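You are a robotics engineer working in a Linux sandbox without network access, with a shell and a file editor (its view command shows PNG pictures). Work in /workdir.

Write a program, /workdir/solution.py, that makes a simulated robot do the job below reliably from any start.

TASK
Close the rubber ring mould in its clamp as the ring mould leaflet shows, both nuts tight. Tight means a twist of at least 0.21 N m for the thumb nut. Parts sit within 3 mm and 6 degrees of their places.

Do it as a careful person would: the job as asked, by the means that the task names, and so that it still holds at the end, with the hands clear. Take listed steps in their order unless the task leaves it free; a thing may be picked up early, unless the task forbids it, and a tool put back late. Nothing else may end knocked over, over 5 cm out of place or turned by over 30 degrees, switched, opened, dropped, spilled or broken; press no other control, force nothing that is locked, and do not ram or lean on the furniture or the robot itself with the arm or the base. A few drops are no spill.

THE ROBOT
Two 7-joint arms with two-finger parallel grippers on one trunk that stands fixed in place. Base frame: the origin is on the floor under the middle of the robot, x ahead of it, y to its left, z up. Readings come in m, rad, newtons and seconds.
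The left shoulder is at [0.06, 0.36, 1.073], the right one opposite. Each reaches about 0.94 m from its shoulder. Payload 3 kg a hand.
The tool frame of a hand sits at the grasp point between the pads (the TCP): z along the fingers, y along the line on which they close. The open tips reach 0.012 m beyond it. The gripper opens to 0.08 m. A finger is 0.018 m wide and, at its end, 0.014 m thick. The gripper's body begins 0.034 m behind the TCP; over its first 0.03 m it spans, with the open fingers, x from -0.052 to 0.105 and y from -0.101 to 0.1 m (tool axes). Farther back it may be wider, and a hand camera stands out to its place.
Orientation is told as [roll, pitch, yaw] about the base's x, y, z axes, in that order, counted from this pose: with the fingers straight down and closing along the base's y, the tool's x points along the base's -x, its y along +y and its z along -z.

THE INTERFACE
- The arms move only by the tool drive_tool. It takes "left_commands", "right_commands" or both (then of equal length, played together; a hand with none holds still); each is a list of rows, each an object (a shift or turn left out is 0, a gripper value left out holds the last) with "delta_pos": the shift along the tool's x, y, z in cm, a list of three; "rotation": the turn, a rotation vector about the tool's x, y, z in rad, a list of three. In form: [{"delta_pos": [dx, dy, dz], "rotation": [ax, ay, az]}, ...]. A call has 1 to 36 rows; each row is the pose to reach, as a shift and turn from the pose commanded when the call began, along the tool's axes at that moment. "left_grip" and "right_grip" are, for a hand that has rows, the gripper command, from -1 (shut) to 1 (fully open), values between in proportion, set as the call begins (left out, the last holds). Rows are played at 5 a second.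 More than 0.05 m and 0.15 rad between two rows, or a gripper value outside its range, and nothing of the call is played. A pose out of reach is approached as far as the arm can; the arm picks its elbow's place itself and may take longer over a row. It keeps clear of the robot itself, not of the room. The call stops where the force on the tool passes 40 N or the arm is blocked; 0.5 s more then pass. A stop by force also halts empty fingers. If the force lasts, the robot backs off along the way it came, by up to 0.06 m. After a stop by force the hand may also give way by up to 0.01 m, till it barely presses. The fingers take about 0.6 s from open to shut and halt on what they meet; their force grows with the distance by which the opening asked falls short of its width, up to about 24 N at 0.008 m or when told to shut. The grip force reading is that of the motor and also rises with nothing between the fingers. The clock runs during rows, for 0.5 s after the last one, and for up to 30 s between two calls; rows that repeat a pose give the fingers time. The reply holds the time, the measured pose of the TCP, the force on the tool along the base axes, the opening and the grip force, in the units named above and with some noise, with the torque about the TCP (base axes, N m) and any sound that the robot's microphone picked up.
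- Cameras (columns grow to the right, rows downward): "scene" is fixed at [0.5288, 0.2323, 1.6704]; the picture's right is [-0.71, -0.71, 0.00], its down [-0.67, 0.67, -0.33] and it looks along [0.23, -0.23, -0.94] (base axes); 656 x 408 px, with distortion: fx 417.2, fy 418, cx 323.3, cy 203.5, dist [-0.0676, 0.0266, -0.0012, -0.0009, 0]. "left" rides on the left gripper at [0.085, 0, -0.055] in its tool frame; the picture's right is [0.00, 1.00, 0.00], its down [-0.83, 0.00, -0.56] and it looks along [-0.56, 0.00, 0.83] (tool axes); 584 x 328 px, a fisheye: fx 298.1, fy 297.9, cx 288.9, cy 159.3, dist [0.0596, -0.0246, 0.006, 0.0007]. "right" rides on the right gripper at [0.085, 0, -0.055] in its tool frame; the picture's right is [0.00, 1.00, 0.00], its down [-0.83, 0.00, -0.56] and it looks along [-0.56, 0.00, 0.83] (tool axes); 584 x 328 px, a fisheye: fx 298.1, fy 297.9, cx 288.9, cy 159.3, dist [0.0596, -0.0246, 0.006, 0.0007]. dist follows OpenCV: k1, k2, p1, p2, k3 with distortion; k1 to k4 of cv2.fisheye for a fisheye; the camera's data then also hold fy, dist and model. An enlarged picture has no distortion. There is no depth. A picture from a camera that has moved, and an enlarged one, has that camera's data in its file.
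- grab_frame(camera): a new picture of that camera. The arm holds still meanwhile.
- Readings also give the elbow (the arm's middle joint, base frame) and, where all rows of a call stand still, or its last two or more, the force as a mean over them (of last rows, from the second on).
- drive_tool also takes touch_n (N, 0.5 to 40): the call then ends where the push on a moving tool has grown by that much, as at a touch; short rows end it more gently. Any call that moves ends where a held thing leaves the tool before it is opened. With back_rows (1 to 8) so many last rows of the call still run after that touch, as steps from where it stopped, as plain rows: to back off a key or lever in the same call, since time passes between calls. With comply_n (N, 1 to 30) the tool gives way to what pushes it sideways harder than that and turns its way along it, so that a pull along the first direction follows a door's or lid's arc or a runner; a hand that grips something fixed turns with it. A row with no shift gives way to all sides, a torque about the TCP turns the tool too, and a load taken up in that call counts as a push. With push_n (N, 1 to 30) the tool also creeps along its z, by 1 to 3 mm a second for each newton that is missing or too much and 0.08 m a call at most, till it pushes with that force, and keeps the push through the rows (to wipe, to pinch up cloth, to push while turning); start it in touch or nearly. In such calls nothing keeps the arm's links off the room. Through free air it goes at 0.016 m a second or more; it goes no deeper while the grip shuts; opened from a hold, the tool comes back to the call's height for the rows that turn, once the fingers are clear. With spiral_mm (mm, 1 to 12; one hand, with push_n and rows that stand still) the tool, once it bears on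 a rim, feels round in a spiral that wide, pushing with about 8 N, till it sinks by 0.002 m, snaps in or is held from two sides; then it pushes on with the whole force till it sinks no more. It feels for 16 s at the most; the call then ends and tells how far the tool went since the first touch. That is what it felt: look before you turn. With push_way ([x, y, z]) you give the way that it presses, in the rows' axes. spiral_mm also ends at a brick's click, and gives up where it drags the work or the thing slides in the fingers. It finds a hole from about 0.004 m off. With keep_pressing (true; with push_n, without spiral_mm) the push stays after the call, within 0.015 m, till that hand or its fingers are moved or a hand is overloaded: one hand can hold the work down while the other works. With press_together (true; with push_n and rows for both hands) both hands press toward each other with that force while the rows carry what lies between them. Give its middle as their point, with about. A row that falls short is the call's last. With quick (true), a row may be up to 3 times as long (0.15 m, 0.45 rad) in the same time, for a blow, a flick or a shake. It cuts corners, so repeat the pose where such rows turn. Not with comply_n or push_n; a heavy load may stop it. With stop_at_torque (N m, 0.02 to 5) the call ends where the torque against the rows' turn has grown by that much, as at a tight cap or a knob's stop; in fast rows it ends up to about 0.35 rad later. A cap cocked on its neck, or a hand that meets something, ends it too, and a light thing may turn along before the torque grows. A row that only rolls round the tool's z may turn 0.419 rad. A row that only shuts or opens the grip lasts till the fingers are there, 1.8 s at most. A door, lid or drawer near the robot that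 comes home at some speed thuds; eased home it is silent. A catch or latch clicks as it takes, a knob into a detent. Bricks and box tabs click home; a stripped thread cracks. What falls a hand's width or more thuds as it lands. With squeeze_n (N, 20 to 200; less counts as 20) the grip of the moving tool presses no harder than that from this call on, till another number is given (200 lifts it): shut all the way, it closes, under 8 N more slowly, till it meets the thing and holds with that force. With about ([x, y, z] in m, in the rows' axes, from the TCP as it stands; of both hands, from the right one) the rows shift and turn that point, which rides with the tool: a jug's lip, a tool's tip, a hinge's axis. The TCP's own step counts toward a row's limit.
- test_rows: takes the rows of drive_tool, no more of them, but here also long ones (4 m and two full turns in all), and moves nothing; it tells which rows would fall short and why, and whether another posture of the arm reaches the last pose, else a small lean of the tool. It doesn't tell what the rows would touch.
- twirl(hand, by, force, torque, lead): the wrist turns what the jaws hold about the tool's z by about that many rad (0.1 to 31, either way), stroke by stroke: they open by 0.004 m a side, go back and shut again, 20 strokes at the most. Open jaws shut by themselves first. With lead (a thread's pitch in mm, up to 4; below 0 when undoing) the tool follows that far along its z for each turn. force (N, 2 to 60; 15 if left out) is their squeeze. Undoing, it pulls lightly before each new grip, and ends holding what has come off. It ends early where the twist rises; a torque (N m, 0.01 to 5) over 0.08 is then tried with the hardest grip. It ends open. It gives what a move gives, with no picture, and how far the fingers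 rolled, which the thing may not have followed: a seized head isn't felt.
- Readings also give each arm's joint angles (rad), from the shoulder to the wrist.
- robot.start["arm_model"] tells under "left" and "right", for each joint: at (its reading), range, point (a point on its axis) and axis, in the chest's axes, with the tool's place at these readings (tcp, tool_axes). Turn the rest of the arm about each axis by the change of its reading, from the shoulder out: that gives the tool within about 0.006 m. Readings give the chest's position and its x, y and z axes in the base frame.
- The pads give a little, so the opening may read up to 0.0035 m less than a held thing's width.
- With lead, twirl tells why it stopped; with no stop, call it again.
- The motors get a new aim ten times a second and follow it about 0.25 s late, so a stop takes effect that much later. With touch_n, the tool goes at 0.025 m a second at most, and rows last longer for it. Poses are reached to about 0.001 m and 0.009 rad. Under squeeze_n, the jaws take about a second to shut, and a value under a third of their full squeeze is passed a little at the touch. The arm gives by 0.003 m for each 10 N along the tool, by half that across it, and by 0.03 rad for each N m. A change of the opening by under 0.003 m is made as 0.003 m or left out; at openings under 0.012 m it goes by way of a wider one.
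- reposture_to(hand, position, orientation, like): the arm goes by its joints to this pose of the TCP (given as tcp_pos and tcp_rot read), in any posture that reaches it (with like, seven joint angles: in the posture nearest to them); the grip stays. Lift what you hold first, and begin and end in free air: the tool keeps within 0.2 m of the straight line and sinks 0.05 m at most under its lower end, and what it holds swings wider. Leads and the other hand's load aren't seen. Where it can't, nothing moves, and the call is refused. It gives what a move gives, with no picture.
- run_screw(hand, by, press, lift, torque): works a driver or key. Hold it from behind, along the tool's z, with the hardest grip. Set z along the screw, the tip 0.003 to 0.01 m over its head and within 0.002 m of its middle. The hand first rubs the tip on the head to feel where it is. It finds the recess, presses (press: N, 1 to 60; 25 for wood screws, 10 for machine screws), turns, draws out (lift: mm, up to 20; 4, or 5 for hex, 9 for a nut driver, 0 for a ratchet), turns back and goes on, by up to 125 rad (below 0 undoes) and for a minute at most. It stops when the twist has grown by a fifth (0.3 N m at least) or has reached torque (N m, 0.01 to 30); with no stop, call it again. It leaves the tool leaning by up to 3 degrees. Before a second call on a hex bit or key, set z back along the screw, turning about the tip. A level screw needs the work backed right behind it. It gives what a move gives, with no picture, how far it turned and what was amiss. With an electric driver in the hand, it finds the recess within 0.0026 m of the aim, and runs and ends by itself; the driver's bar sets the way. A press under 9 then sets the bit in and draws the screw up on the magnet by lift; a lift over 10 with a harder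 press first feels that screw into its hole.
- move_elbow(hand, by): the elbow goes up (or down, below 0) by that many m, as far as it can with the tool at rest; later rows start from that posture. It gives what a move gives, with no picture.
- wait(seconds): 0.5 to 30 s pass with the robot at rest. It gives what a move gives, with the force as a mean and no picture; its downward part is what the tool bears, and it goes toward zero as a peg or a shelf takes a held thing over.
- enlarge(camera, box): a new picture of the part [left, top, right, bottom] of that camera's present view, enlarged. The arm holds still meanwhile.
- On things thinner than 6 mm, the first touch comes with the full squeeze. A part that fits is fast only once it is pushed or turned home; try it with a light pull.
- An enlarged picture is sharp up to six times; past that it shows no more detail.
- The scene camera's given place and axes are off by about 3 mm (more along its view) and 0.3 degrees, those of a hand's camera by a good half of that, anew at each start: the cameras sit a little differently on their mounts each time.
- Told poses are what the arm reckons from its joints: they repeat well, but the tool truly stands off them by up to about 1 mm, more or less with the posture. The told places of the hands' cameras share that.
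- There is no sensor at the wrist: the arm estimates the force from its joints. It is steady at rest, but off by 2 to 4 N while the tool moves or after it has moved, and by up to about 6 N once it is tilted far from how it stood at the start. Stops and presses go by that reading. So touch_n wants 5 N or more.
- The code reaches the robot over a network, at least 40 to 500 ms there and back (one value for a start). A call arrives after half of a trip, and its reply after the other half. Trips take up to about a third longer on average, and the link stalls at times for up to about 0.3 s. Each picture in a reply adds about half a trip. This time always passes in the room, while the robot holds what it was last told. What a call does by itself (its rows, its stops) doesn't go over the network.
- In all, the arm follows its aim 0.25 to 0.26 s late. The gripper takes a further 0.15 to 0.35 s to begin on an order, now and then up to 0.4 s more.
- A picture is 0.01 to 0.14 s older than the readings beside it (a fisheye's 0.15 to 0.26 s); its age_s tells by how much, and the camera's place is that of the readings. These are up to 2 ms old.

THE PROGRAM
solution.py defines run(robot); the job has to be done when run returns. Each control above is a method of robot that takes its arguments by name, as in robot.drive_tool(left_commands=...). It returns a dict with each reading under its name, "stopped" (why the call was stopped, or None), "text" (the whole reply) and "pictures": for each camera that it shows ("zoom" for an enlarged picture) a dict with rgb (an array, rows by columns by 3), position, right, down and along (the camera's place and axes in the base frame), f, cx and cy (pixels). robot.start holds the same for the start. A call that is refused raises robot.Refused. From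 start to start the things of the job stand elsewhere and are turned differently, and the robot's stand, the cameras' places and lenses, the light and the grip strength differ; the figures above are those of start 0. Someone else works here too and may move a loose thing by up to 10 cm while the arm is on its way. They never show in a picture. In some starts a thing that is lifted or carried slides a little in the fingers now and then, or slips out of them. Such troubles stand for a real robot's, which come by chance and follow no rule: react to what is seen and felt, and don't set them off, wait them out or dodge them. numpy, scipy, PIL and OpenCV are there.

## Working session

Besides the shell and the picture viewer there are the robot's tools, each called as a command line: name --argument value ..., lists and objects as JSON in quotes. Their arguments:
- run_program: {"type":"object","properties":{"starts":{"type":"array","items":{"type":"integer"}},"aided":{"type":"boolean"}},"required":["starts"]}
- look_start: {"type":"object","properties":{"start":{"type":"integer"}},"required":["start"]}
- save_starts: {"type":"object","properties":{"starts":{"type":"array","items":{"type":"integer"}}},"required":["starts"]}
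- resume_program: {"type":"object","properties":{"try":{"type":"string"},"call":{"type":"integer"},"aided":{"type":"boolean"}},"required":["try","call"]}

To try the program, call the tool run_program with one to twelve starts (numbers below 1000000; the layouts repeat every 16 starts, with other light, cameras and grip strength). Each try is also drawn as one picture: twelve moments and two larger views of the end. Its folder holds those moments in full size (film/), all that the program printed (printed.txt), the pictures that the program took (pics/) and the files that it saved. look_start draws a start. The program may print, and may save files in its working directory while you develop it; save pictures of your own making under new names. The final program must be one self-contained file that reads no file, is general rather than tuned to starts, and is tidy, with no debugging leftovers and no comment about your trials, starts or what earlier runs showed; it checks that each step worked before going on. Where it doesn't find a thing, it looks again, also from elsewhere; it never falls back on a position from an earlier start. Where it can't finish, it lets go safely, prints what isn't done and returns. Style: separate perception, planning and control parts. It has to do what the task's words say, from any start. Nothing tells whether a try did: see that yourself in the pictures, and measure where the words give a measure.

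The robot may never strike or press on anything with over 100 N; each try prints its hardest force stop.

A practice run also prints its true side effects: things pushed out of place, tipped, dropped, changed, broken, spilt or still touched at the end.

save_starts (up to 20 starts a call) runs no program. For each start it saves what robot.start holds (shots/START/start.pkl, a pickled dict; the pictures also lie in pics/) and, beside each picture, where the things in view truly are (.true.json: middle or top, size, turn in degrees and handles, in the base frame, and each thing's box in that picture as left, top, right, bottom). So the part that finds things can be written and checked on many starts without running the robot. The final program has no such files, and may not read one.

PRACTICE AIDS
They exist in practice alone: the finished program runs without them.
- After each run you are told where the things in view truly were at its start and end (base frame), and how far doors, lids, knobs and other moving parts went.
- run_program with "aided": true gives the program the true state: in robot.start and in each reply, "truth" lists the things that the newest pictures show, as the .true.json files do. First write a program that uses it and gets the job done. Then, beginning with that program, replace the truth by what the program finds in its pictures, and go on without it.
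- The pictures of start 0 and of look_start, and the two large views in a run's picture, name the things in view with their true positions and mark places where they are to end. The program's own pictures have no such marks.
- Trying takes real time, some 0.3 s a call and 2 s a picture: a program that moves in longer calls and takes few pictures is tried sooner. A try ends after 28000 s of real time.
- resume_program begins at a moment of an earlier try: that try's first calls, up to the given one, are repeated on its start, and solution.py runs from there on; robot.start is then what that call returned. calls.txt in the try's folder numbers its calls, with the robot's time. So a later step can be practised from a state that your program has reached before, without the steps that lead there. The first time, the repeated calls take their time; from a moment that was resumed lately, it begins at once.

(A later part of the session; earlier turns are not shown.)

run_program --starts '[194,200,201,202,203,204,205,206]'

```text
start 194: the program ran to its end; ended at 1007 s after 332 calls; force stops 0; side effects: none; picture: runs/086_start194/film.png
truly, at the start (base frame, m): mould clamp middle [0.579, 0.035, 0.776], turned 106.0 degrees; yellow mould half middle [0.528, 0.251, 0.748], turned -147.0 degrees; pink mould half middle [0.561, -0.114, 0.748], turned 122.0 degrees; pressure plate middle [0.429, 0.04, 0.744], turned -86.0 degrees; slim brass core middle [0.694, 0.099, 0.751], turned -44.0 degrees; stout brass core middle [0.678, -0.107, 0.751], turned -40.0 degrees; brass sprue bush middle [0.689, 0.057, 0.757], turned -16.0 degrees; thumb nut middle [0.472, -0.084, 0.747], turned 164.0 degrees; thumb nut middle [0.445, 0.262, 0.747],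 turned -129.0 degrees; orange case middle [0.62, 0.355, 0.749], turned -82.0 degrees; black case middle [0.53, 0.36, 0.749], turned -94.0 degrees; white card box right side middle [0.568, 0.442, 0.741], turned to 0.0 degrees (shut 90.0, open 0.0); white card box right back ear middle [0.651, 0.442, 0.741], turned to 0.0 degrees (shut 90.0, open 0.0); bush block middle [0.67, 0.19, 0.75], turned -90.0 degrees; white card box right front ear middle [0.483, 0.442, 0.741], turned to -0.0 degrees (shut 90.0, open 0.0); white card box right lid wing middle [0.732, 0.452, 0.741], turned to 0.0 degrees (shut 90.0, open 0.0)
truly, at the end (base frame, m): mould clamp middle [0.574, 0.035, 0.776], turned 104.0 degrees; yellow mould half middle [0.574, 0.036, 0.76], turned 103.0 degrees; pink mould half middle [0.573, 0.037, 0.776], turned 103.0 degrees; pressure plate middle [0.574, 0.036, 0.788], turned -77.0 degrees; slim brass core middle [0.577, 0.02, 0.771], turned 2.0 degrees; stout brass core middle [0.57, 0.052, 0.771], turned -43.0 degrees; brass sprue bush middle [0.59, 0.04, 0.789], turned -18.0 degrees; thumb nut middle [0.587, -0.019, 0.799], turned 39.0 degrees; thumb nut middle [0.561, 0.09, 0.799], turned 100.0 degrees; white card box inner wall middle [0.436, 0.55, 0.741], turned to 0.0 degrees (shut 90.0, open 0.0); white card box wall top middle [0.46, 0.55, 0.741], turned to -0.0 degrees (shut 90.0, open 0.0); white card box front wall middle [0.485, 0.55, 0.741], turned to -0.0 degrees (shut 90.0, open 0.0); white card box right front ear middle [0.483, 0.442, 0.741], turned to -0.0 degrees (shut 90.0, open 0.0); white card box left front ear middle [0.483, 0.658, 0.741], turned to -0.0 degrees (shut 90.0, open 0.0); black case middle [0.53, 0.36, 0.749],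 turned -94.0 degrees; white card box middle [0.568, 0.55, 0.741], turned -90.0 degrees
truly, parts that move: white card box right side turns from 90 (shut) to 0 (open) degrees: 0 at the start, 0 to 0 on the way, 0 at the end; white card box right back ear turns from 90 (shut) to 0 (open) degrees: 0 at the start, 0 to 0 on the way, 0 at the end; white card box right front ear turns from 90 (shut) to 0 (open) degrees: -0 at the start, -0 to -0 on the way, -0 at the end; white card box right lid wing turns from 90 (shut) to 0 (open) degrees: 0 at the start, 0 to 0 on the way, 0 at the end; white card box inner wall turns from 90 (shut) to 0 (open) degrees: 0 at the start, 0 to 0 on the way, 0 at the end; white card box wall top turns from 90 (shut) to 0 (open) degrees: -0 at the start, -0 to -0 on the way, -0 at the end; white card box front wall turns from 90 (shut) to 0 (open) degrees: -0 at the start, -0 to -0 on the way, -0 at the end; white card box left front ear turns from 90 (shut) to 0 (open) degrees: -0 at the start, -0 to -0 on the way, -0 at the end
The mould is closed and both nuts are tight.

start 200: the program ran to its end; ended at 1049 s after 338 calls; force stops 0; side effects: none; picture: runs/086_start200/film.png
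truly, at the start (base frame, m): mould clamp middle [0.567, 0.009, 0.776], turned -114.0 degrees; yellow mould half middle [0.711, 0.236, 0.748], turned -19.0 degrees; pink mould half middle [0.714, -0.097, 0.748], turned -52.0 degrees; pressure plate middle [0.414, 0.083, 0.744], turned 80.0 degrees; slim brass core middle [0.707, 0.05, 0.751], turned -46.0 degrees; stout brass core middle [0.462, -0.139, 0.751], turned 25.0 degrees; brass sprue bush middle [0.637, -0.117, 0.757], turned -92.0 degrees; thumb nut middle [0.417, -0.087, 0.747], turned 27.0 degrees; thumb nut middle [0.575, -0.171, 0.747], turned -150.0 degrees; orange case middle [0.62, 0.305, 0.749], turned -82.0 degrees; bush block middle [0.67, 0.14, 0.75], turned -90.0 degrees; black case middle [0.53, 0.31, 0.749], turned -94.0 degrees; white card box right back ear middle [0.651, 0.392, 0.741], turned to 0.0 degrees (shut 90.0, open 0.0); white card box right side middle [0.568, 0.392, 0.741], turned to 0.0 degrees (shut 90.0, open 0.0); white card box right lid wing middle [0.732, 0.402, 0.741], turned to 0.0 degrees (shut 90.0, open 0.0); ring mould leaflet middle [0.887, 0.107, 0.873], turned -92.0 degrees
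truly, at the end (base frame, m): mould clamp middle [0.563, 0.009, 0.776], turned -116.0 degrees; yellow mould half middle [0.563, 0.008, 0.76], turned -116.0 degrees; pink mould half middle [0.564, 0.008, 0.776], turned -116.0 degrees; pressure plate middle [0.564, 0.009, 0.788], turned 64.0 degrees; slim brass core middle [0.571, 0.024, 0.771], turned -27.0 degrees; stout brass core middle [0.557, -0.006, 0.771], turned 29.0 degrees; brass sprue bush middle [0.549, 0.016, 0.789], turned -88.0 degrees; thumb nut middle [0.588, 0.059, 0.799], turned -92.0 degrees; thumb nut middle [0.538, -0.041, 0.799], turned 122.0 degrees; white card box inner wall middle [0.436, 0.5, 0.741], turned to 0.0 degrees (shut 90.0, open 0.0); white card box wall top middle [0.46, 0.5, 0.741], turned to -0.0 degrees (shut 90.0, open 0.0); white card box front wall middle [0.485, 0.5, 0.741], turned to -0.0 degrees (shut 90.0, open 0.0); white card box left front ear middle [0.483, 0.608, 0.741], turned to -0.0 degrees (shut 90.0, open 0.0); white card box right front ear middle [0.483, 0.392, 0.741], turned to -0.0 degrees (shut 90.0, open 0.0); white card box middle [0.568, 0.5, 0.741], turned -90.0 degrees; white card box left side middle [0.568, 0.608, 0.741], turned to 0.0 degrees (shut 90.0, open 0.0)
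truly, parts that move: white card box right back ear turns from 90 (shut) to 0 (open) degrees: 0 at the start, 0 to 0 on the way, 0 at the end; white card box right side turns from 90 (shut) to 0 (open) degrees: 0 at the start, 0 to 0 on the way, 0 at the end; white card box right lid wing turns from 90 (shut) to 0 (open) degrees: 0 at the start, 0 to 0 on the way, 0 at the end; white card box inner wall turns from 90 (shut) to 0 (open) degrees: 0 at the start, 0 to 0 on the way, 0 at the end; white card box wall top turns from 90 (shut) to 0 (open) degrees: -0 at the start, -0 to -0 on the way, -0 at the end; white card box front wall turns from 90 (shut) to 0 (open) degrees: -0 at the start, -0 to -0 on the way, -0 at the end; white card box right front ear turns from 90 (shut) to 0 (open) degrees: -0 at the start, -0 to -0 on the way, -0 at the end; white card box left front ear turns from 90 (shut) to 0 (open) degrees: -0 at the start, -0 to -0 on the way, -0 at the end
The mould is closed and both nuts are tight.

start 201: the program ran to its end; ended at 1543 s after 469 calls; force stops 0; side effects: none; picture: runs/086_start201/film.png
truly, at the start (base frame, m): mould clamp middle [0.725, 0.063, 0.776], turned -87.0 degrees; yellow mould half middle [0.534, 0.032, 0.748], turned -69.0 degrees; pink mould half middle [0.728, -0.109, 0.748], turned 93.0 degrees; pressure plate middle [0.625, 0.238, 0.744], turned -118.0 degrees; slim brass core middle [0.809, 0.039, 0.751], turned -24.0 degrees; stout brass core middle [0.506, 0.238, 0.751], turned -26.0 degrees; brass sprue bush middle [0.588, 0.124, 0.757], turned -15.0 degrees; thumb nut middle [0.547, -0.118, 0.747], turned 142.0 degrees; thumb nut middle [0.811, 0.121, 0.747], turned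 45.0 degrees; black case middle [0.63, 0.36, 0.749], turned -94.0 degrees; orange case middle [0.72, 0.355, 0.749], turned -82.0 degrees; white card box right front ear middle [0.583, 0.442, 0.741], turned to -0.0 degrees (shut 90.0, open 0.0); white card box right side middle [0.668, 0.442, 0.741], turned to 0.0 degrees (shut 90.0, open 0.0); bush block middle [0.77, 0.19, 0.75], turned -90.0 degrees; white card box right back ear middle [0.751, 0.442, 0.741], turned to 0.0 degrees (shut 90.0, open 0.0); white card box front wall middle [0.585, 0.55, 0.741], turned to -0.0 degrees (shut 90.0, open 0.0)
truly, at the end (base frame, m): mould clamp middle [0.724, 0.064, 0.776], turned -90.0 degrees; yellow mould half middle [0.725, 0.063, 0.76], turned -90.0 degrees; pink mould half middle [0.725, 0.064, 0.776], turned -90.0 degrees; pressure plate middle [0.725, 0.064, 0.788], turned -90.0 degrees; slim brass core middle [0.725, 0.08, 0.771], turned -32.0 degrees; stout brass core middle [0.725, 0.048, 0.771], turned -33.0 degrees; brass sprue bush middle [0.708, 0.063, 0.789], turned -16.0 degrees; thumb nut middle [0.724, 0.12, 0.799], turned 19.0 degrees; thumb nut middle [0.724, 0.008, 0.799], turned 41.0 degrees; white card box inner wall middle [0.536, 0.55, 0.741], turned to 0.0 degrees (shut 90.0, open 0.0); white card box wall top middle [0.56, 0.55, 0.741], turned to -0.0 degrees (shut 90.0, open 0.0); white card box right front ear middle [0.583, 0.442, 0.741], turned to -0.0 degrees (shut 90.0, open 0.0); white card box front wall middle [0.585, 0.55, 0.741], turned to -0.0 degrees (shut 90.0, open 0.0); white card box left front ear middle [0.583, 0.658, 0.741], turned to -0.0 degrees (shut 90.0, open 0.0); black case middle [0.63, 0.36, 0.749], turned -94.0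 degrees; white card box right side middle [0.668, 0.442, 0.741], turned to 0.0 degrees (shut 90.0, open 0.0)
truly, parts that move: white card box right front ear turns from 90 (shut) to 0 (open) degrees: -0 at the start, -0 to -0 on the way, -0 at the end; white card box right side turns from 90 (shut) to 0 (open) degrees: 0 at the start, 0 to 0 on the way, 0 at the end; white card box right back ear turns from 90 (shut) to 0 (open) degrees: 0 at the start, 0 to 0 on the way, 0 at the end; white card box front wall turns from 90 (shut) to 0 (open) degrees: -0 at the start, -0 to -0 on the way, -0 at the end; white card box inner wall turns from 90 (shut) to 0 (open) degrees: 0 at the start, 0 to 0 on the way, 0 at the end; white card box wall top turns from 90 (shut) to 0 (open) degrees: -0 at the start, -0 to -0 on the way, -0 at the end; white card box left front ear turns from 90 (shut) to 0 (open) degrees: -0 at the start, -0 to -0 on the way, -0 at the end; white card box right lid wing turns from 90 (shut) to 0 (open) degrees: 0 at the start, 0 to 0 on the way, 0 at the end
Set back: the part slipped out of the fingers.
Set back: the stout core is not where it was.
Set back: the part slipped out of the fingers.
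Planning anew: the slim core lies otherwise than was planned for.
Planning anew: the slim core lies otherwise than was planned for.
The mould is closed and both nuts are tight.

start 202: the program ran to its end; ended at 1339 s after 379 calls; force stops 0; side effects: none; picture: runs/086_start202/film.png
truly, at the start (base frame, m): mould clamp middle [0.636, 0.106, 0.776], turned -84.0 degrees; yellow mould half middle [0.503, 0.242, 0.748], turned 140.0 degrees; pink mould half middle [0.743, 0.002, 0.748], turned -79.0 degrees; pressure plate middle [0.534, 0.029, 0.744], turned 90.0 degrees; slim brass core middle [0.478, -0.056, 0.751], turned -135.0 degrees; stout brass core middle [0.597, 0.277, 0.751], turned -164.0 degrees; brass sprue bush middle [0.803, 0.242, 0.757], turned -175.0 degrees; thumb nut middle [0.516, 0.157, 0.747], turned 70.0 degrees; thumb nut middle [0.65, -0.017, 0.747], turned -163.0 degrees; black case middle [0.58, 0.41, 0.749], turned -94.0 degrees; orange case middle [0.67, 0.405, 0.749], turned -82.0 degrees; bush block middle [0.72, 0.24, 0.75], turned -90.0 degrees; white card box right front ear middle [0.533, 0.492, 0.741], turned to -0.0 degrees (shut 90.0, open 0.0); white card box right side middle [0.618, 0.492, 0.741], turned to 0.0 degrees (shut 90.0, open 0.0); white card box right back ear middle [0.701, 0.492, 0.741], turned to 0.0 degrees (shut 90.0, open 0.0); white card box front wall middle [0.535, 0.6, 0.741], turned to -0.0 degrees (shut 90.0, open 0.0)
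truly, at the end (base frame, m): mould clamp middle [0.633, 0.108, 0.776], turned -83.0 degrees; yellow mould half middle [0.633, 0.108, 0.76], turned -83.0 degrees; pink mould half middle [0.632, 0.108, 0.776], turned -83.0 degrees; pressure plate middle [0.632, 0.108, 0.788], turned 97.0 degrees; slim brass core middle [0.631, 0.125, 0.771], turned -126.0 degrees; stout brass core middle [0.635, 0.092, 0.771], turned -161.0 degrees; brass sprue bush middle [0.616, 0.105, 0.789], turned -172.0 degrees; thumb nut middle [0.64, 0.052, 0.799], turned 42.0 degrees; thumb nut middle [0.626, 0.163, 0.799], turned 110.0 degrees; white card box inner wall middle [0.486, 0.6, 0.741], turned to 0.0 degrees (shut 90.0, open 0.0); white card box right front ear middle [0.533, 0.492, 0.741], turned to -0.0 degrees (shut 90.0, open 0.0); white card box wall top middle [0.51, 0.6, 0.741], turned to -0.0 degrees (shut 90.0, open 0.0); white card box front wall middle [0.535, 0.6, 0.741], turned to -0.0 degrees (shut 90.0, open 0.0); black case middle [0.58, 0.41, 0.749], turned -94.0 degrees; white card box right side middle [0.618, 0.492, 0.741], turned to 0.0 degrees (shut 90.0, open 0.0); white card box left front ear middle [0.533, 0.708, 0.741], turned to -0.0 degrees (shut 90.0, open 0.0)
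truly, parts that move: white card box right front ear turns from 90 (shut) to 0 (open) degrees: -0 at the start, -0 to -0 on the way, -0 at the end; white card box right side turns from 90 (shut) to 0 (open) degrees: 0 at the start, 0 to 0 on the way, 0 at the end; white card box right back ear turns from 90 (shut) to 0 (open) degrees: 0 at the start, 0 to 0 on the way, 0 at the end; white card box front wall turns from 90 (shut) to 0 (open) degrees: -0 at the start, -0 to -0 on the way, -0 at the end; white card box inner wall turns from 90 (shut) to 0 (open) degrees: 0 at the start, 0 to 0 on the way, 0 at the end; white card box wall top turns from 90 (shut) to 0 (open) degrees: -0 at the start, -0 to -0 on the way, -0 at the end; white card box left front ear turns from 90 (shut) to 0 (open) degrees: -0 at the start, -0 to -0 on the way, -0 at the end; white card box right lid wing turns from 90 (shut) to 0 (open) degrees: 0 at the start, 0 to 0 on the way, 0 at the end
Set back: the yellow mould half is not where it was.
The mould is closed and both nuts are tight.

start 203: the program ran to its end; ended at 1107 s after 344 calls; force stops 0; side effects: none; picture: runs/086_start203/film.png
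truly, at the start (base frame, m): mould clamp middle [0.683, -0.018, 0.776], turned -99.0 degrees; yellow mould half middle [0.725, 0.226, 0.748], turned -105.0 degrees; pink mould half middle [0.76, -0.158, 0.748], turned -154.0 degrees; pressure plate middle [0.501, 0.021, 0.744], turned -76.0 degrees; slim brass core middle [0.571, 0.056, 0.751], turned -108.0 degrees; stout brass core middle [0.615, 0.206, 0.751], turned 99.0 degrees; brass sprue bush middle [0.513, -0.034, 0.757], turned -54.0 degrees; thumb nut middle [0.509, -0.196, 0.747], turned 155.0 degrees; thumb nut middle [0.586, -0.044, 0.747], turned 154.0 degrees; bush block middle [0.72, 0.14, 0.75], turned -90.0 degrees; orange case middle [0.67, 0.305, 0.749], turned -82.0 degrees; black case middle [0.58, 0.31, 0.749], turned -94.0 degrees; white card box right side middle [0.618, 0.392, 0.741], turned to 0.0 degrees (shut 90.0, open 0.0); white card box right back ear middle [0.701, 0.392, 0.741], turned to 0.0 degrees (shut 90.0, open 0.0); ring mould leaflet middle [0.922, 0.041, 0.873], turned -89.0 degrees; white card box right front ear middle [0.533, 0.392, 0.741], turned to -0.0 degrees (shut 90.0, open 0.0)
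truly, at the end (base frame, m): mould clamp middle [0.678, -0.018, 0.776], turned -103.0 degrees; yellow mould half middle [0.678, -0.018, 0.76], turned -103.0 degrees; pink mould half middle [0.679, -0.019, 0.776], turned -103.0 degrees; pressure plate middle [0.678, -0.017, 0.788], turned -103.0 degrees; slim brass core middle [0.682, -0.002, 0.771], turned -108.0 degrees; stout brass core middle [0.675, -0.034, 0.771], turned 103.0 degrees; brass sprue bush middle [0.662, -0.015, 0.789], turned -51.0 degrees; thumb nut middle [0.666, -0.072, 0.799], turned 38.0 degrees; thumb nut middle [0.69, 0.037, 0.799], turned 44.0 degrees; white card box inner wall middle [0.486, 0.5, 0.741], turned to 0.0 degrees (shut 90.0, open 0.0); white card box wall top middle [0.51, 0.5, 0.741], turned to -0.0 degrees (shut 90.0, open 0.0); white card box front wall middle [0.535, 0.5, 0.741], turned to -0.0 degrees (shut 90.0, open 0.0); white card box right front ear middle [0.533, 0.392, 0.741], turned to -0.0 degrees (shut 90.0, open 0.0); white card box left front ear middle [0.533, 0.608, 0.741], turned to -0.0 degrees (shut 90.0, open 0.0); white card box middle [0.618, 0.5, 0.741], turned -90.0 degrees; white card box right side middle [0.618, 0.392, 0.741], turned to 0.0 degrees (shut 90.0, open 0.0)
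truly, parts that move: white card box right side turns from 90 (shut) to 0 (open) degrees: 0 at the start, 0 to 0 on the way, 0 at the end; white card box right back ear turns from 90 (shut) to 0 (open) degrees: 0 at the start, 0 to 0 on the way, 0 at the end; white card box right front ear turns from 90 (shut) to 0 (open) degrees: -0 at the start, -0 to -0 on the way, -0 at the end; white card box inner wall turns from 90 (shut) to 0 (open) degrees: 0 at the start, 0 to 0 on the way, 0 at the end; white card box wall top turns from 90 (shut) to 0 (open) degrees: -0 at the start, -0 to -0 on the way, -0 at the end; white card box front wall turns from 90 (shut) to 0 (open) degrees: -0 at the start, -0 to -0 on the way, -0 at the end; white card box left front ear turns from 90 (shut) to 0 (open) degrees: -0 at the start, -0 to -0 on the way, -0 at the end; white card box right lid wing turns from 90 (shut) to 0 (open) degrees: 0 at the start, 0 to 0 on the way, 0 at the end
The mould is closed and both nuts are tight.

start 204: the program ran to its end; ended at 1052 s after 359 calls; force stops 0; side effects: none; picture: runs/086_start204/film.png
truly, at the start (base frame, m): mould clamp middle [0.694, -0.078, 0.776], turned -88.0 degrees; yellow mould half middle [0.547, 0.078, 0.748], turned -173.0 degrees; pink mould half middle [0.542, -0.235, 0.748], turned 172.0 degrees; pressure plate middle [0.817, -0.199, 0.744], turned -97.0 degrees; slim brass core middle [0.617, -0.1, 0.751], turned -31.0 degrees; stout brass core middle [0.575, -0.173, 0.751], turned -58.0 degrees; brass sprue bush middle [0.573, -0.067, 0.757], turned -160.0 degrees; thumb nut middle [0.51, -0.04, 0.747], turned 25.0 degrees; thumb nut middle [0.617, -0.262, 0.747], turned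 4.0 degrees; black case middle [0.63, 0.21, 0.749], turned -94.0 degrees; white card box right front ear middle [0.583, 0.292, 0.741], turned to -0.0 degrees (shut 90.0, open 0.0); orange case middle [0.72, 0.205, 0.749], turned -82.0 degrees; white card box right side middle [0.668, 0.292, 0.741], turned to 0.0 degrees (shut 90.0, open 0.0); bush block middle [0.77, 0.04, 0.75], turned -90.0 degrees; white card box inner wall middle [0.536, 0.4, 0.741], turned to 0.0 degrees (shut 90.0, open 0.0); white card box wall top middle [0.56, 0.4, 0.741], turned to -0.0 degrees (shut 90.0, open 0.0)
truly, at the end (base frame, m): mould clamp middle [0.689, -0.079, 0.776], turned -90.0 degrees; yellow mould half middle [0.69, -0.078, 0.76], turned -90.0 degrees; pink mould half middle [0.69, -0.077, 0.776], turned -91.0 degrees; pressure plate middle [0.69, -0.078, 0.788], turned -91.0 degrees; slim brass core middle [0.69, -0.061, 0.771], turned 33.0 degrees; stout brass core middle [0.69, -0.094, 0.771], turned -57.0 degrees; brass sprue bush middle [0.674, -0.077, 0.789], turned -163.0 degrees; thumb nut middle [0.69, -0.023, 0.799], turned -71.0 degrees; thumb nut middle [0.689, -0.135, 0.799], turned -81.0 degrees; white card box inner wall middle [0.536, 0.4, 0.741], turned to 0.0 degrees (shut 90.0, open 0.0); white card box left front ear middle [0.583, 0.508, 0.741], turned to -0.0 degrees (shut 90.0, open 0.0); white card box wall top middle [0.56, 0.4, 0.741], turned to -0.0 degrees (shut 90.0, open 0.0); white card box front wall middle [0.585, 0.4, 0.741], turned to -0.0 degrees (shut 90.0, open 0.0); red case middle [0.63, 0.59, 0.749], turned -85.0 degrees; white card box left side middle [0.668, 0.508, 0.741], turned to 0.0 degrees (shut 90.0, open 0.0); white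 card box right front ear middle [0.583, 0.292, 0.741], turned to -0.0 degrees (shut 90.0, open 0.0)
truly, parts that move: white card box right front ear turns from 90 (shut) to 0 (open) degrees: -0 at the start, -0 to -0 on the way, -0 at the end; white card box right side turns from 90 (shut) to 0 (open) degrees: 0 at the start, 0 to 0 on the way, 0 at the end; white card box inner wall turns from 90 (shut) to 0 (open) degrees: 0 at the start, 0 to 0 on the way, 0 at the end; white card box wall top turns from 90 (shut) to 0 (open) degrees: -0 at the start, -0 to -0 on the way, -0 at the end; white card box left front ear turns from 90 (shut) to 0 (open) degrees: -0 at the start, -0 to -0 on the way, -0 at the end; white card box front wall turns from 90 (shut) to 0 (open) degrees: -0 at the start, -0 to -0 on the way, -0 at the end; white card box left side turns from 90 (shut) to 0 (open) degrees: 0 at the start, 0 to 0 on the way, 0 at the end; white card box right back ear turns from 90 (shut) to 0 (open) degrees: 0 at the start, 0 to 0 on the way, 0 at the end
Set back: the pressure plate is not where it was.
The mould is closed and both nuts are tight.

start 205: the program ran to its end; ended at 1407 s after 512 calls; force stops 1, the hardest at 62 N; side effects: none; picture: runs/086_start205/film.png
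truly, at the start (base frame, m): mould clamp middle [0.695, 0.005, 0.776], turned -99.0 degrees; yellow mould half middle [0.746, 0.225, 0.748], turned -159.0 degrees; pink mould half middle [0.792, -0.131, 0.748], turned -94.0 degrees; pressure plate middle [0.516, 0.187, 0.744], turned 107.0 degrees; slim brass core middle [0.615, 0.149, 0.751], turned -56.0 degrees; stout brass core middle [0.527, -0.107, 0.751], turned -22.0 degrees; brass sprue bush middle [0.711, 0.153, 0.757], turned 134.0 degrees; thumb nut middle [0.817, -0.029, 0.747], turned 23.0 degrees; thumb nut middle [0.573, -0.001, 0.747], turned -131.0 degrees; black case middle [0.63, 0.31, 0.749], turned -94.0 degrees; white card box right front ear middle [0.583, 0.392, 0.741], turned to -0.0 degrees (shut 90.0, open 0.0); white card box right side middle [0.668, 0.392, 0.741], turned to 0.0 degrees (shut 90.0, open 0.0); orange case middle [0.72, 0.305, 0.749], turned -82.0 degrees; white card box front wall middle [0.585, 0.5, 0.741], turned to -0.0 degrees (shut 90.0, open 0.0); white card box right back ear middle [0.751, 0.392, 0.741], turned to 0.0 degrees (shut 90.0, open 0.0); white card box wall top middle [0.56, 0.5, 0.741], turned to -0.0 degrees (shut 90.0, open 0.0)
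truly, at the end (base frame, m): mould clamp middle [0.693, 0.006, 0.776], turned -98.0 degrees; yellow mould half middle [0.693, 0.007, 0.76], turned -98.0 degrees; pink mould half middle [0.694, 0.006, 0.776], turned -98.0 degrees; pressure plate middle [0.694, 0.007, 0.788], turned 82.0 degrees; slim brass core middle [0.696, 0.023, 0.771], turned -41.0 degrees; stout brass core middle [0.692, -0.009, 0.771], turned -15.0 degrees; brass sprue bush middle [0.677, 0.008, 0.789], turned 140.0 degrees; thumb nut middle [0.686, -0.049, 0.799], turned 101.0 degrees; thumb nut middle [0.701, 0.062, 0.799], turned 122.0 degrees; white card box inner wall middle [0.536, 0.5, 0.741], turned to 0.0 degrees (shut 90.0, open 0.0); white card box wall top middle [0.56, 0.5, 0.741], turned to -0.0 degrees (shut 90.0, open 0.0); white card box front wall middle [0.585, 0.5, 0.741], turned to -0.0 degrees (shut 90.0, open 0.0); white card box left front ear middle [0.583, 0.608, 0.741], turned to -0.0 degrees (shut 90.0, open 0.0); white card box right front ear middle [0.583, 0.392, 0.741], turned to -0.0 degrees (shut 90.0, open 0.0); white card box middle [0.668, 0.5, 0.741], turned -90.0 degrees
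truly, parts that move: white card box right front ear turns from 90 (shut) to 0 (open) degrees: -0 at the start, -0 to -0 on the way, -0 at the end; white card box right side turns from 90 (shut) to 0 (open) degrees: 0 at the start, 0 to 0 on the way, 0 at the end; white card box front wall turns from 90 (shut) to 0 (open) degrees: -0 at the start, -0 to -0 on the way, -0 at the end; white card box right back ear turns from 90 (shut) to 0 (open) degrees: 0 at the start, 0 to 0 on the way, 0 at the end; white card box wall top turns from 90 (shut) to 0 (open) degrees: -0 at the start, -0 to -0 on the way, -0 at the end; white card box inner wall turns from 90 (shut) to 0 (open) degrees: 0 at the start, 0 to 0 on the way, 0 at the end; white card box left front ear turns from 90 (shut) to 0 (open) degrees: -0 at the start, -0 to -0 on the way, -0 at the end; white card box right lid wing turns from 90 (shut) to 0 (open) degrees: 0 at the start, 0 to 0 on the way, 0 at the end
Set back: the part slipped out of the fingers.
Set back: the part slipped out of the fingers.
Set back: the yellow mould half does not go home.
The mould is closed and both nuts are tight.

start 206: the program ran to its end; ended at 1094 s after 360 calls; force stops 0; side effects: none; picture: runs/086_start206/film.png
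truly, at the start (base frame, m): mould clamp middle [0.63, -0.084, 0.776], turned -90.0 degrees; yellow mould half middle [0.559, 0.101, 0.748], turned 46.0 degrees; pink mould half middle [0.694, -0.223, 0.748], turned -54.0 degrees; pressure plate middle [0.472, -0.291, 0.744], turned 8.0 degrees; slim brass core middle [0.71, -0.025, 0.751], turned -26.0 degrees; stout brass core middle [0.766, -0.081, 0.751], turned -162.0 degrees; brass sprue bush middle [0.434, 0.136, 0.757], turned -38.0 degrees; thumb nut middle [0.513, -0.054, 0.747], turned -27.0 degrees; thumb nut middle [0.514, -0.142, 0.747], turned 94.0 degrees; orange case middle [0.62, 0.205, 0.749], turned -82.0 degrees; white card box right back ear middle [0.651, 0.292, 0.741], turned to 0.0 degrees (shut 90.0, open 0.0); black case middle [0.53, 0.21, 0.749], turned -94.0 degrees; bush block middle [0.67, 0.04, 0.75], turned -90.0 degrees; white card box right side middle [0.568, 0.292, 0.741], turned to 0.0 degrees (shut 90.0, open 0.0); white card box right lid wing middle [0.732, 0.302, 0.741], turned to 0.0 degrees (shut 90.0, open 0.0); white card box right front ear middle [0.483, 0.292, 0.741], turned to -0.0 degrees (shut 90.0, open 0.0)
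truly, at the end (base frame, m): mould clamp middle [0.625, -0.086, 0.776], turned -94.0 degrees; yellow mould half middle [0.625, -0.086, 0.76], turned -94.0 degrees; pink mould half middle [0.626, -0.086, 0.776], turned -94.0 degrees; pressure plate middle [0.626, -0.086, 0.788], turned 86.0 degrees; slim brass core middle [0.627, -0.069, 0.771], turned 29.0 degrees; stout brass core middle [0.625, -0.102, 0.771], turned -137.0 degrees; brass sprue bush middle [0.609, -0.085, 0.789], turned -45.0 degrees; thumb nut middle [0.629, -0.03, 0.799], turned -104.0 degrees; thumb nut middle [0.621, -0.142, 0.799], turned -21.0 degrees; white card box left front ear middle [0.483, 0.508, 0.741], turned to -0.0 degrees (shut 90.0, open 0.0); white card box inner wall middle [0.436, 0.4, 0.741], turned to 0.0 degrees (shut 90.0, open 0.0); white card box wall top middle [0.46, 0.4, 0.741], turned to -0.0 degrees (shut 90.0, open 0.0); white card box front wall middle [0.485, 0.4, 0.741], turned to -0.0 degrees (shut 90.0, open 0.0); red case middle [0.53, 0.59, 0.749], turned -85.0 degrees; white card box left side middle [0.568, 0.508, 0.741], turned to 0.0 degrees (shut 90.0, open 0.0); white card box middle [0.568, 0.4, 0.741], turned -90.0 degrees
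truly, parts that move: white card box right back ear turns from 90 (shut) to 0 (open) degrees: 0 at the start, 0 to 0 on the way, 0 at the end; white card box right side turns from 90 (shut) to 0 (open) degrees: 0 at the start, 0 to 0 on the way, 0 at the end; white card box right lid wing turns from 90 (shut) to 0 (open) degrees: 0 at the start, 0 to 0 on the way, 0 at the end; white card box right front ear turns from 90 (shut) to 0 (open) degrees: -0 at the start, -0 to -0 on the way, -0 at the end; white card box left front ear turns from 90 (shut) to 0 (open) degrees: -0 at the start, -0 to -0 on the way, -0 at the end; white card box inner wall turns from 90 (shut) to 0 (open) degrees: 0 at the start, 0 to 0 on the way, 0 at the end; white card box wall top turns from 90 (shut) to 0 (open) degrees: -0 at the start, -0 to -0 on the way, -0 at the end; white card box front wall turns from 90 (shut) to 0 (open) degrees: -0 at the start, -0 to -0 on the way, -0 at the end
The mould is closed and both nuts are tight.
```

```bash
cd /workdir; grep -n -i "force\|stop" runs/086_start205/calls.txt | grep -vi "touch" | head; sed -n 1,5p runs/086_start205/calls.txt; ls runs/086_start205
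```

```text
1 2.8 s drive_tool
2 5.0 s drive_tool
3 5.1 s enlarge
4 7.6 s drive_tool
5 7.7 s enlarge
calls.txt
film
film.png
pics
printed.txt
solution.py
```

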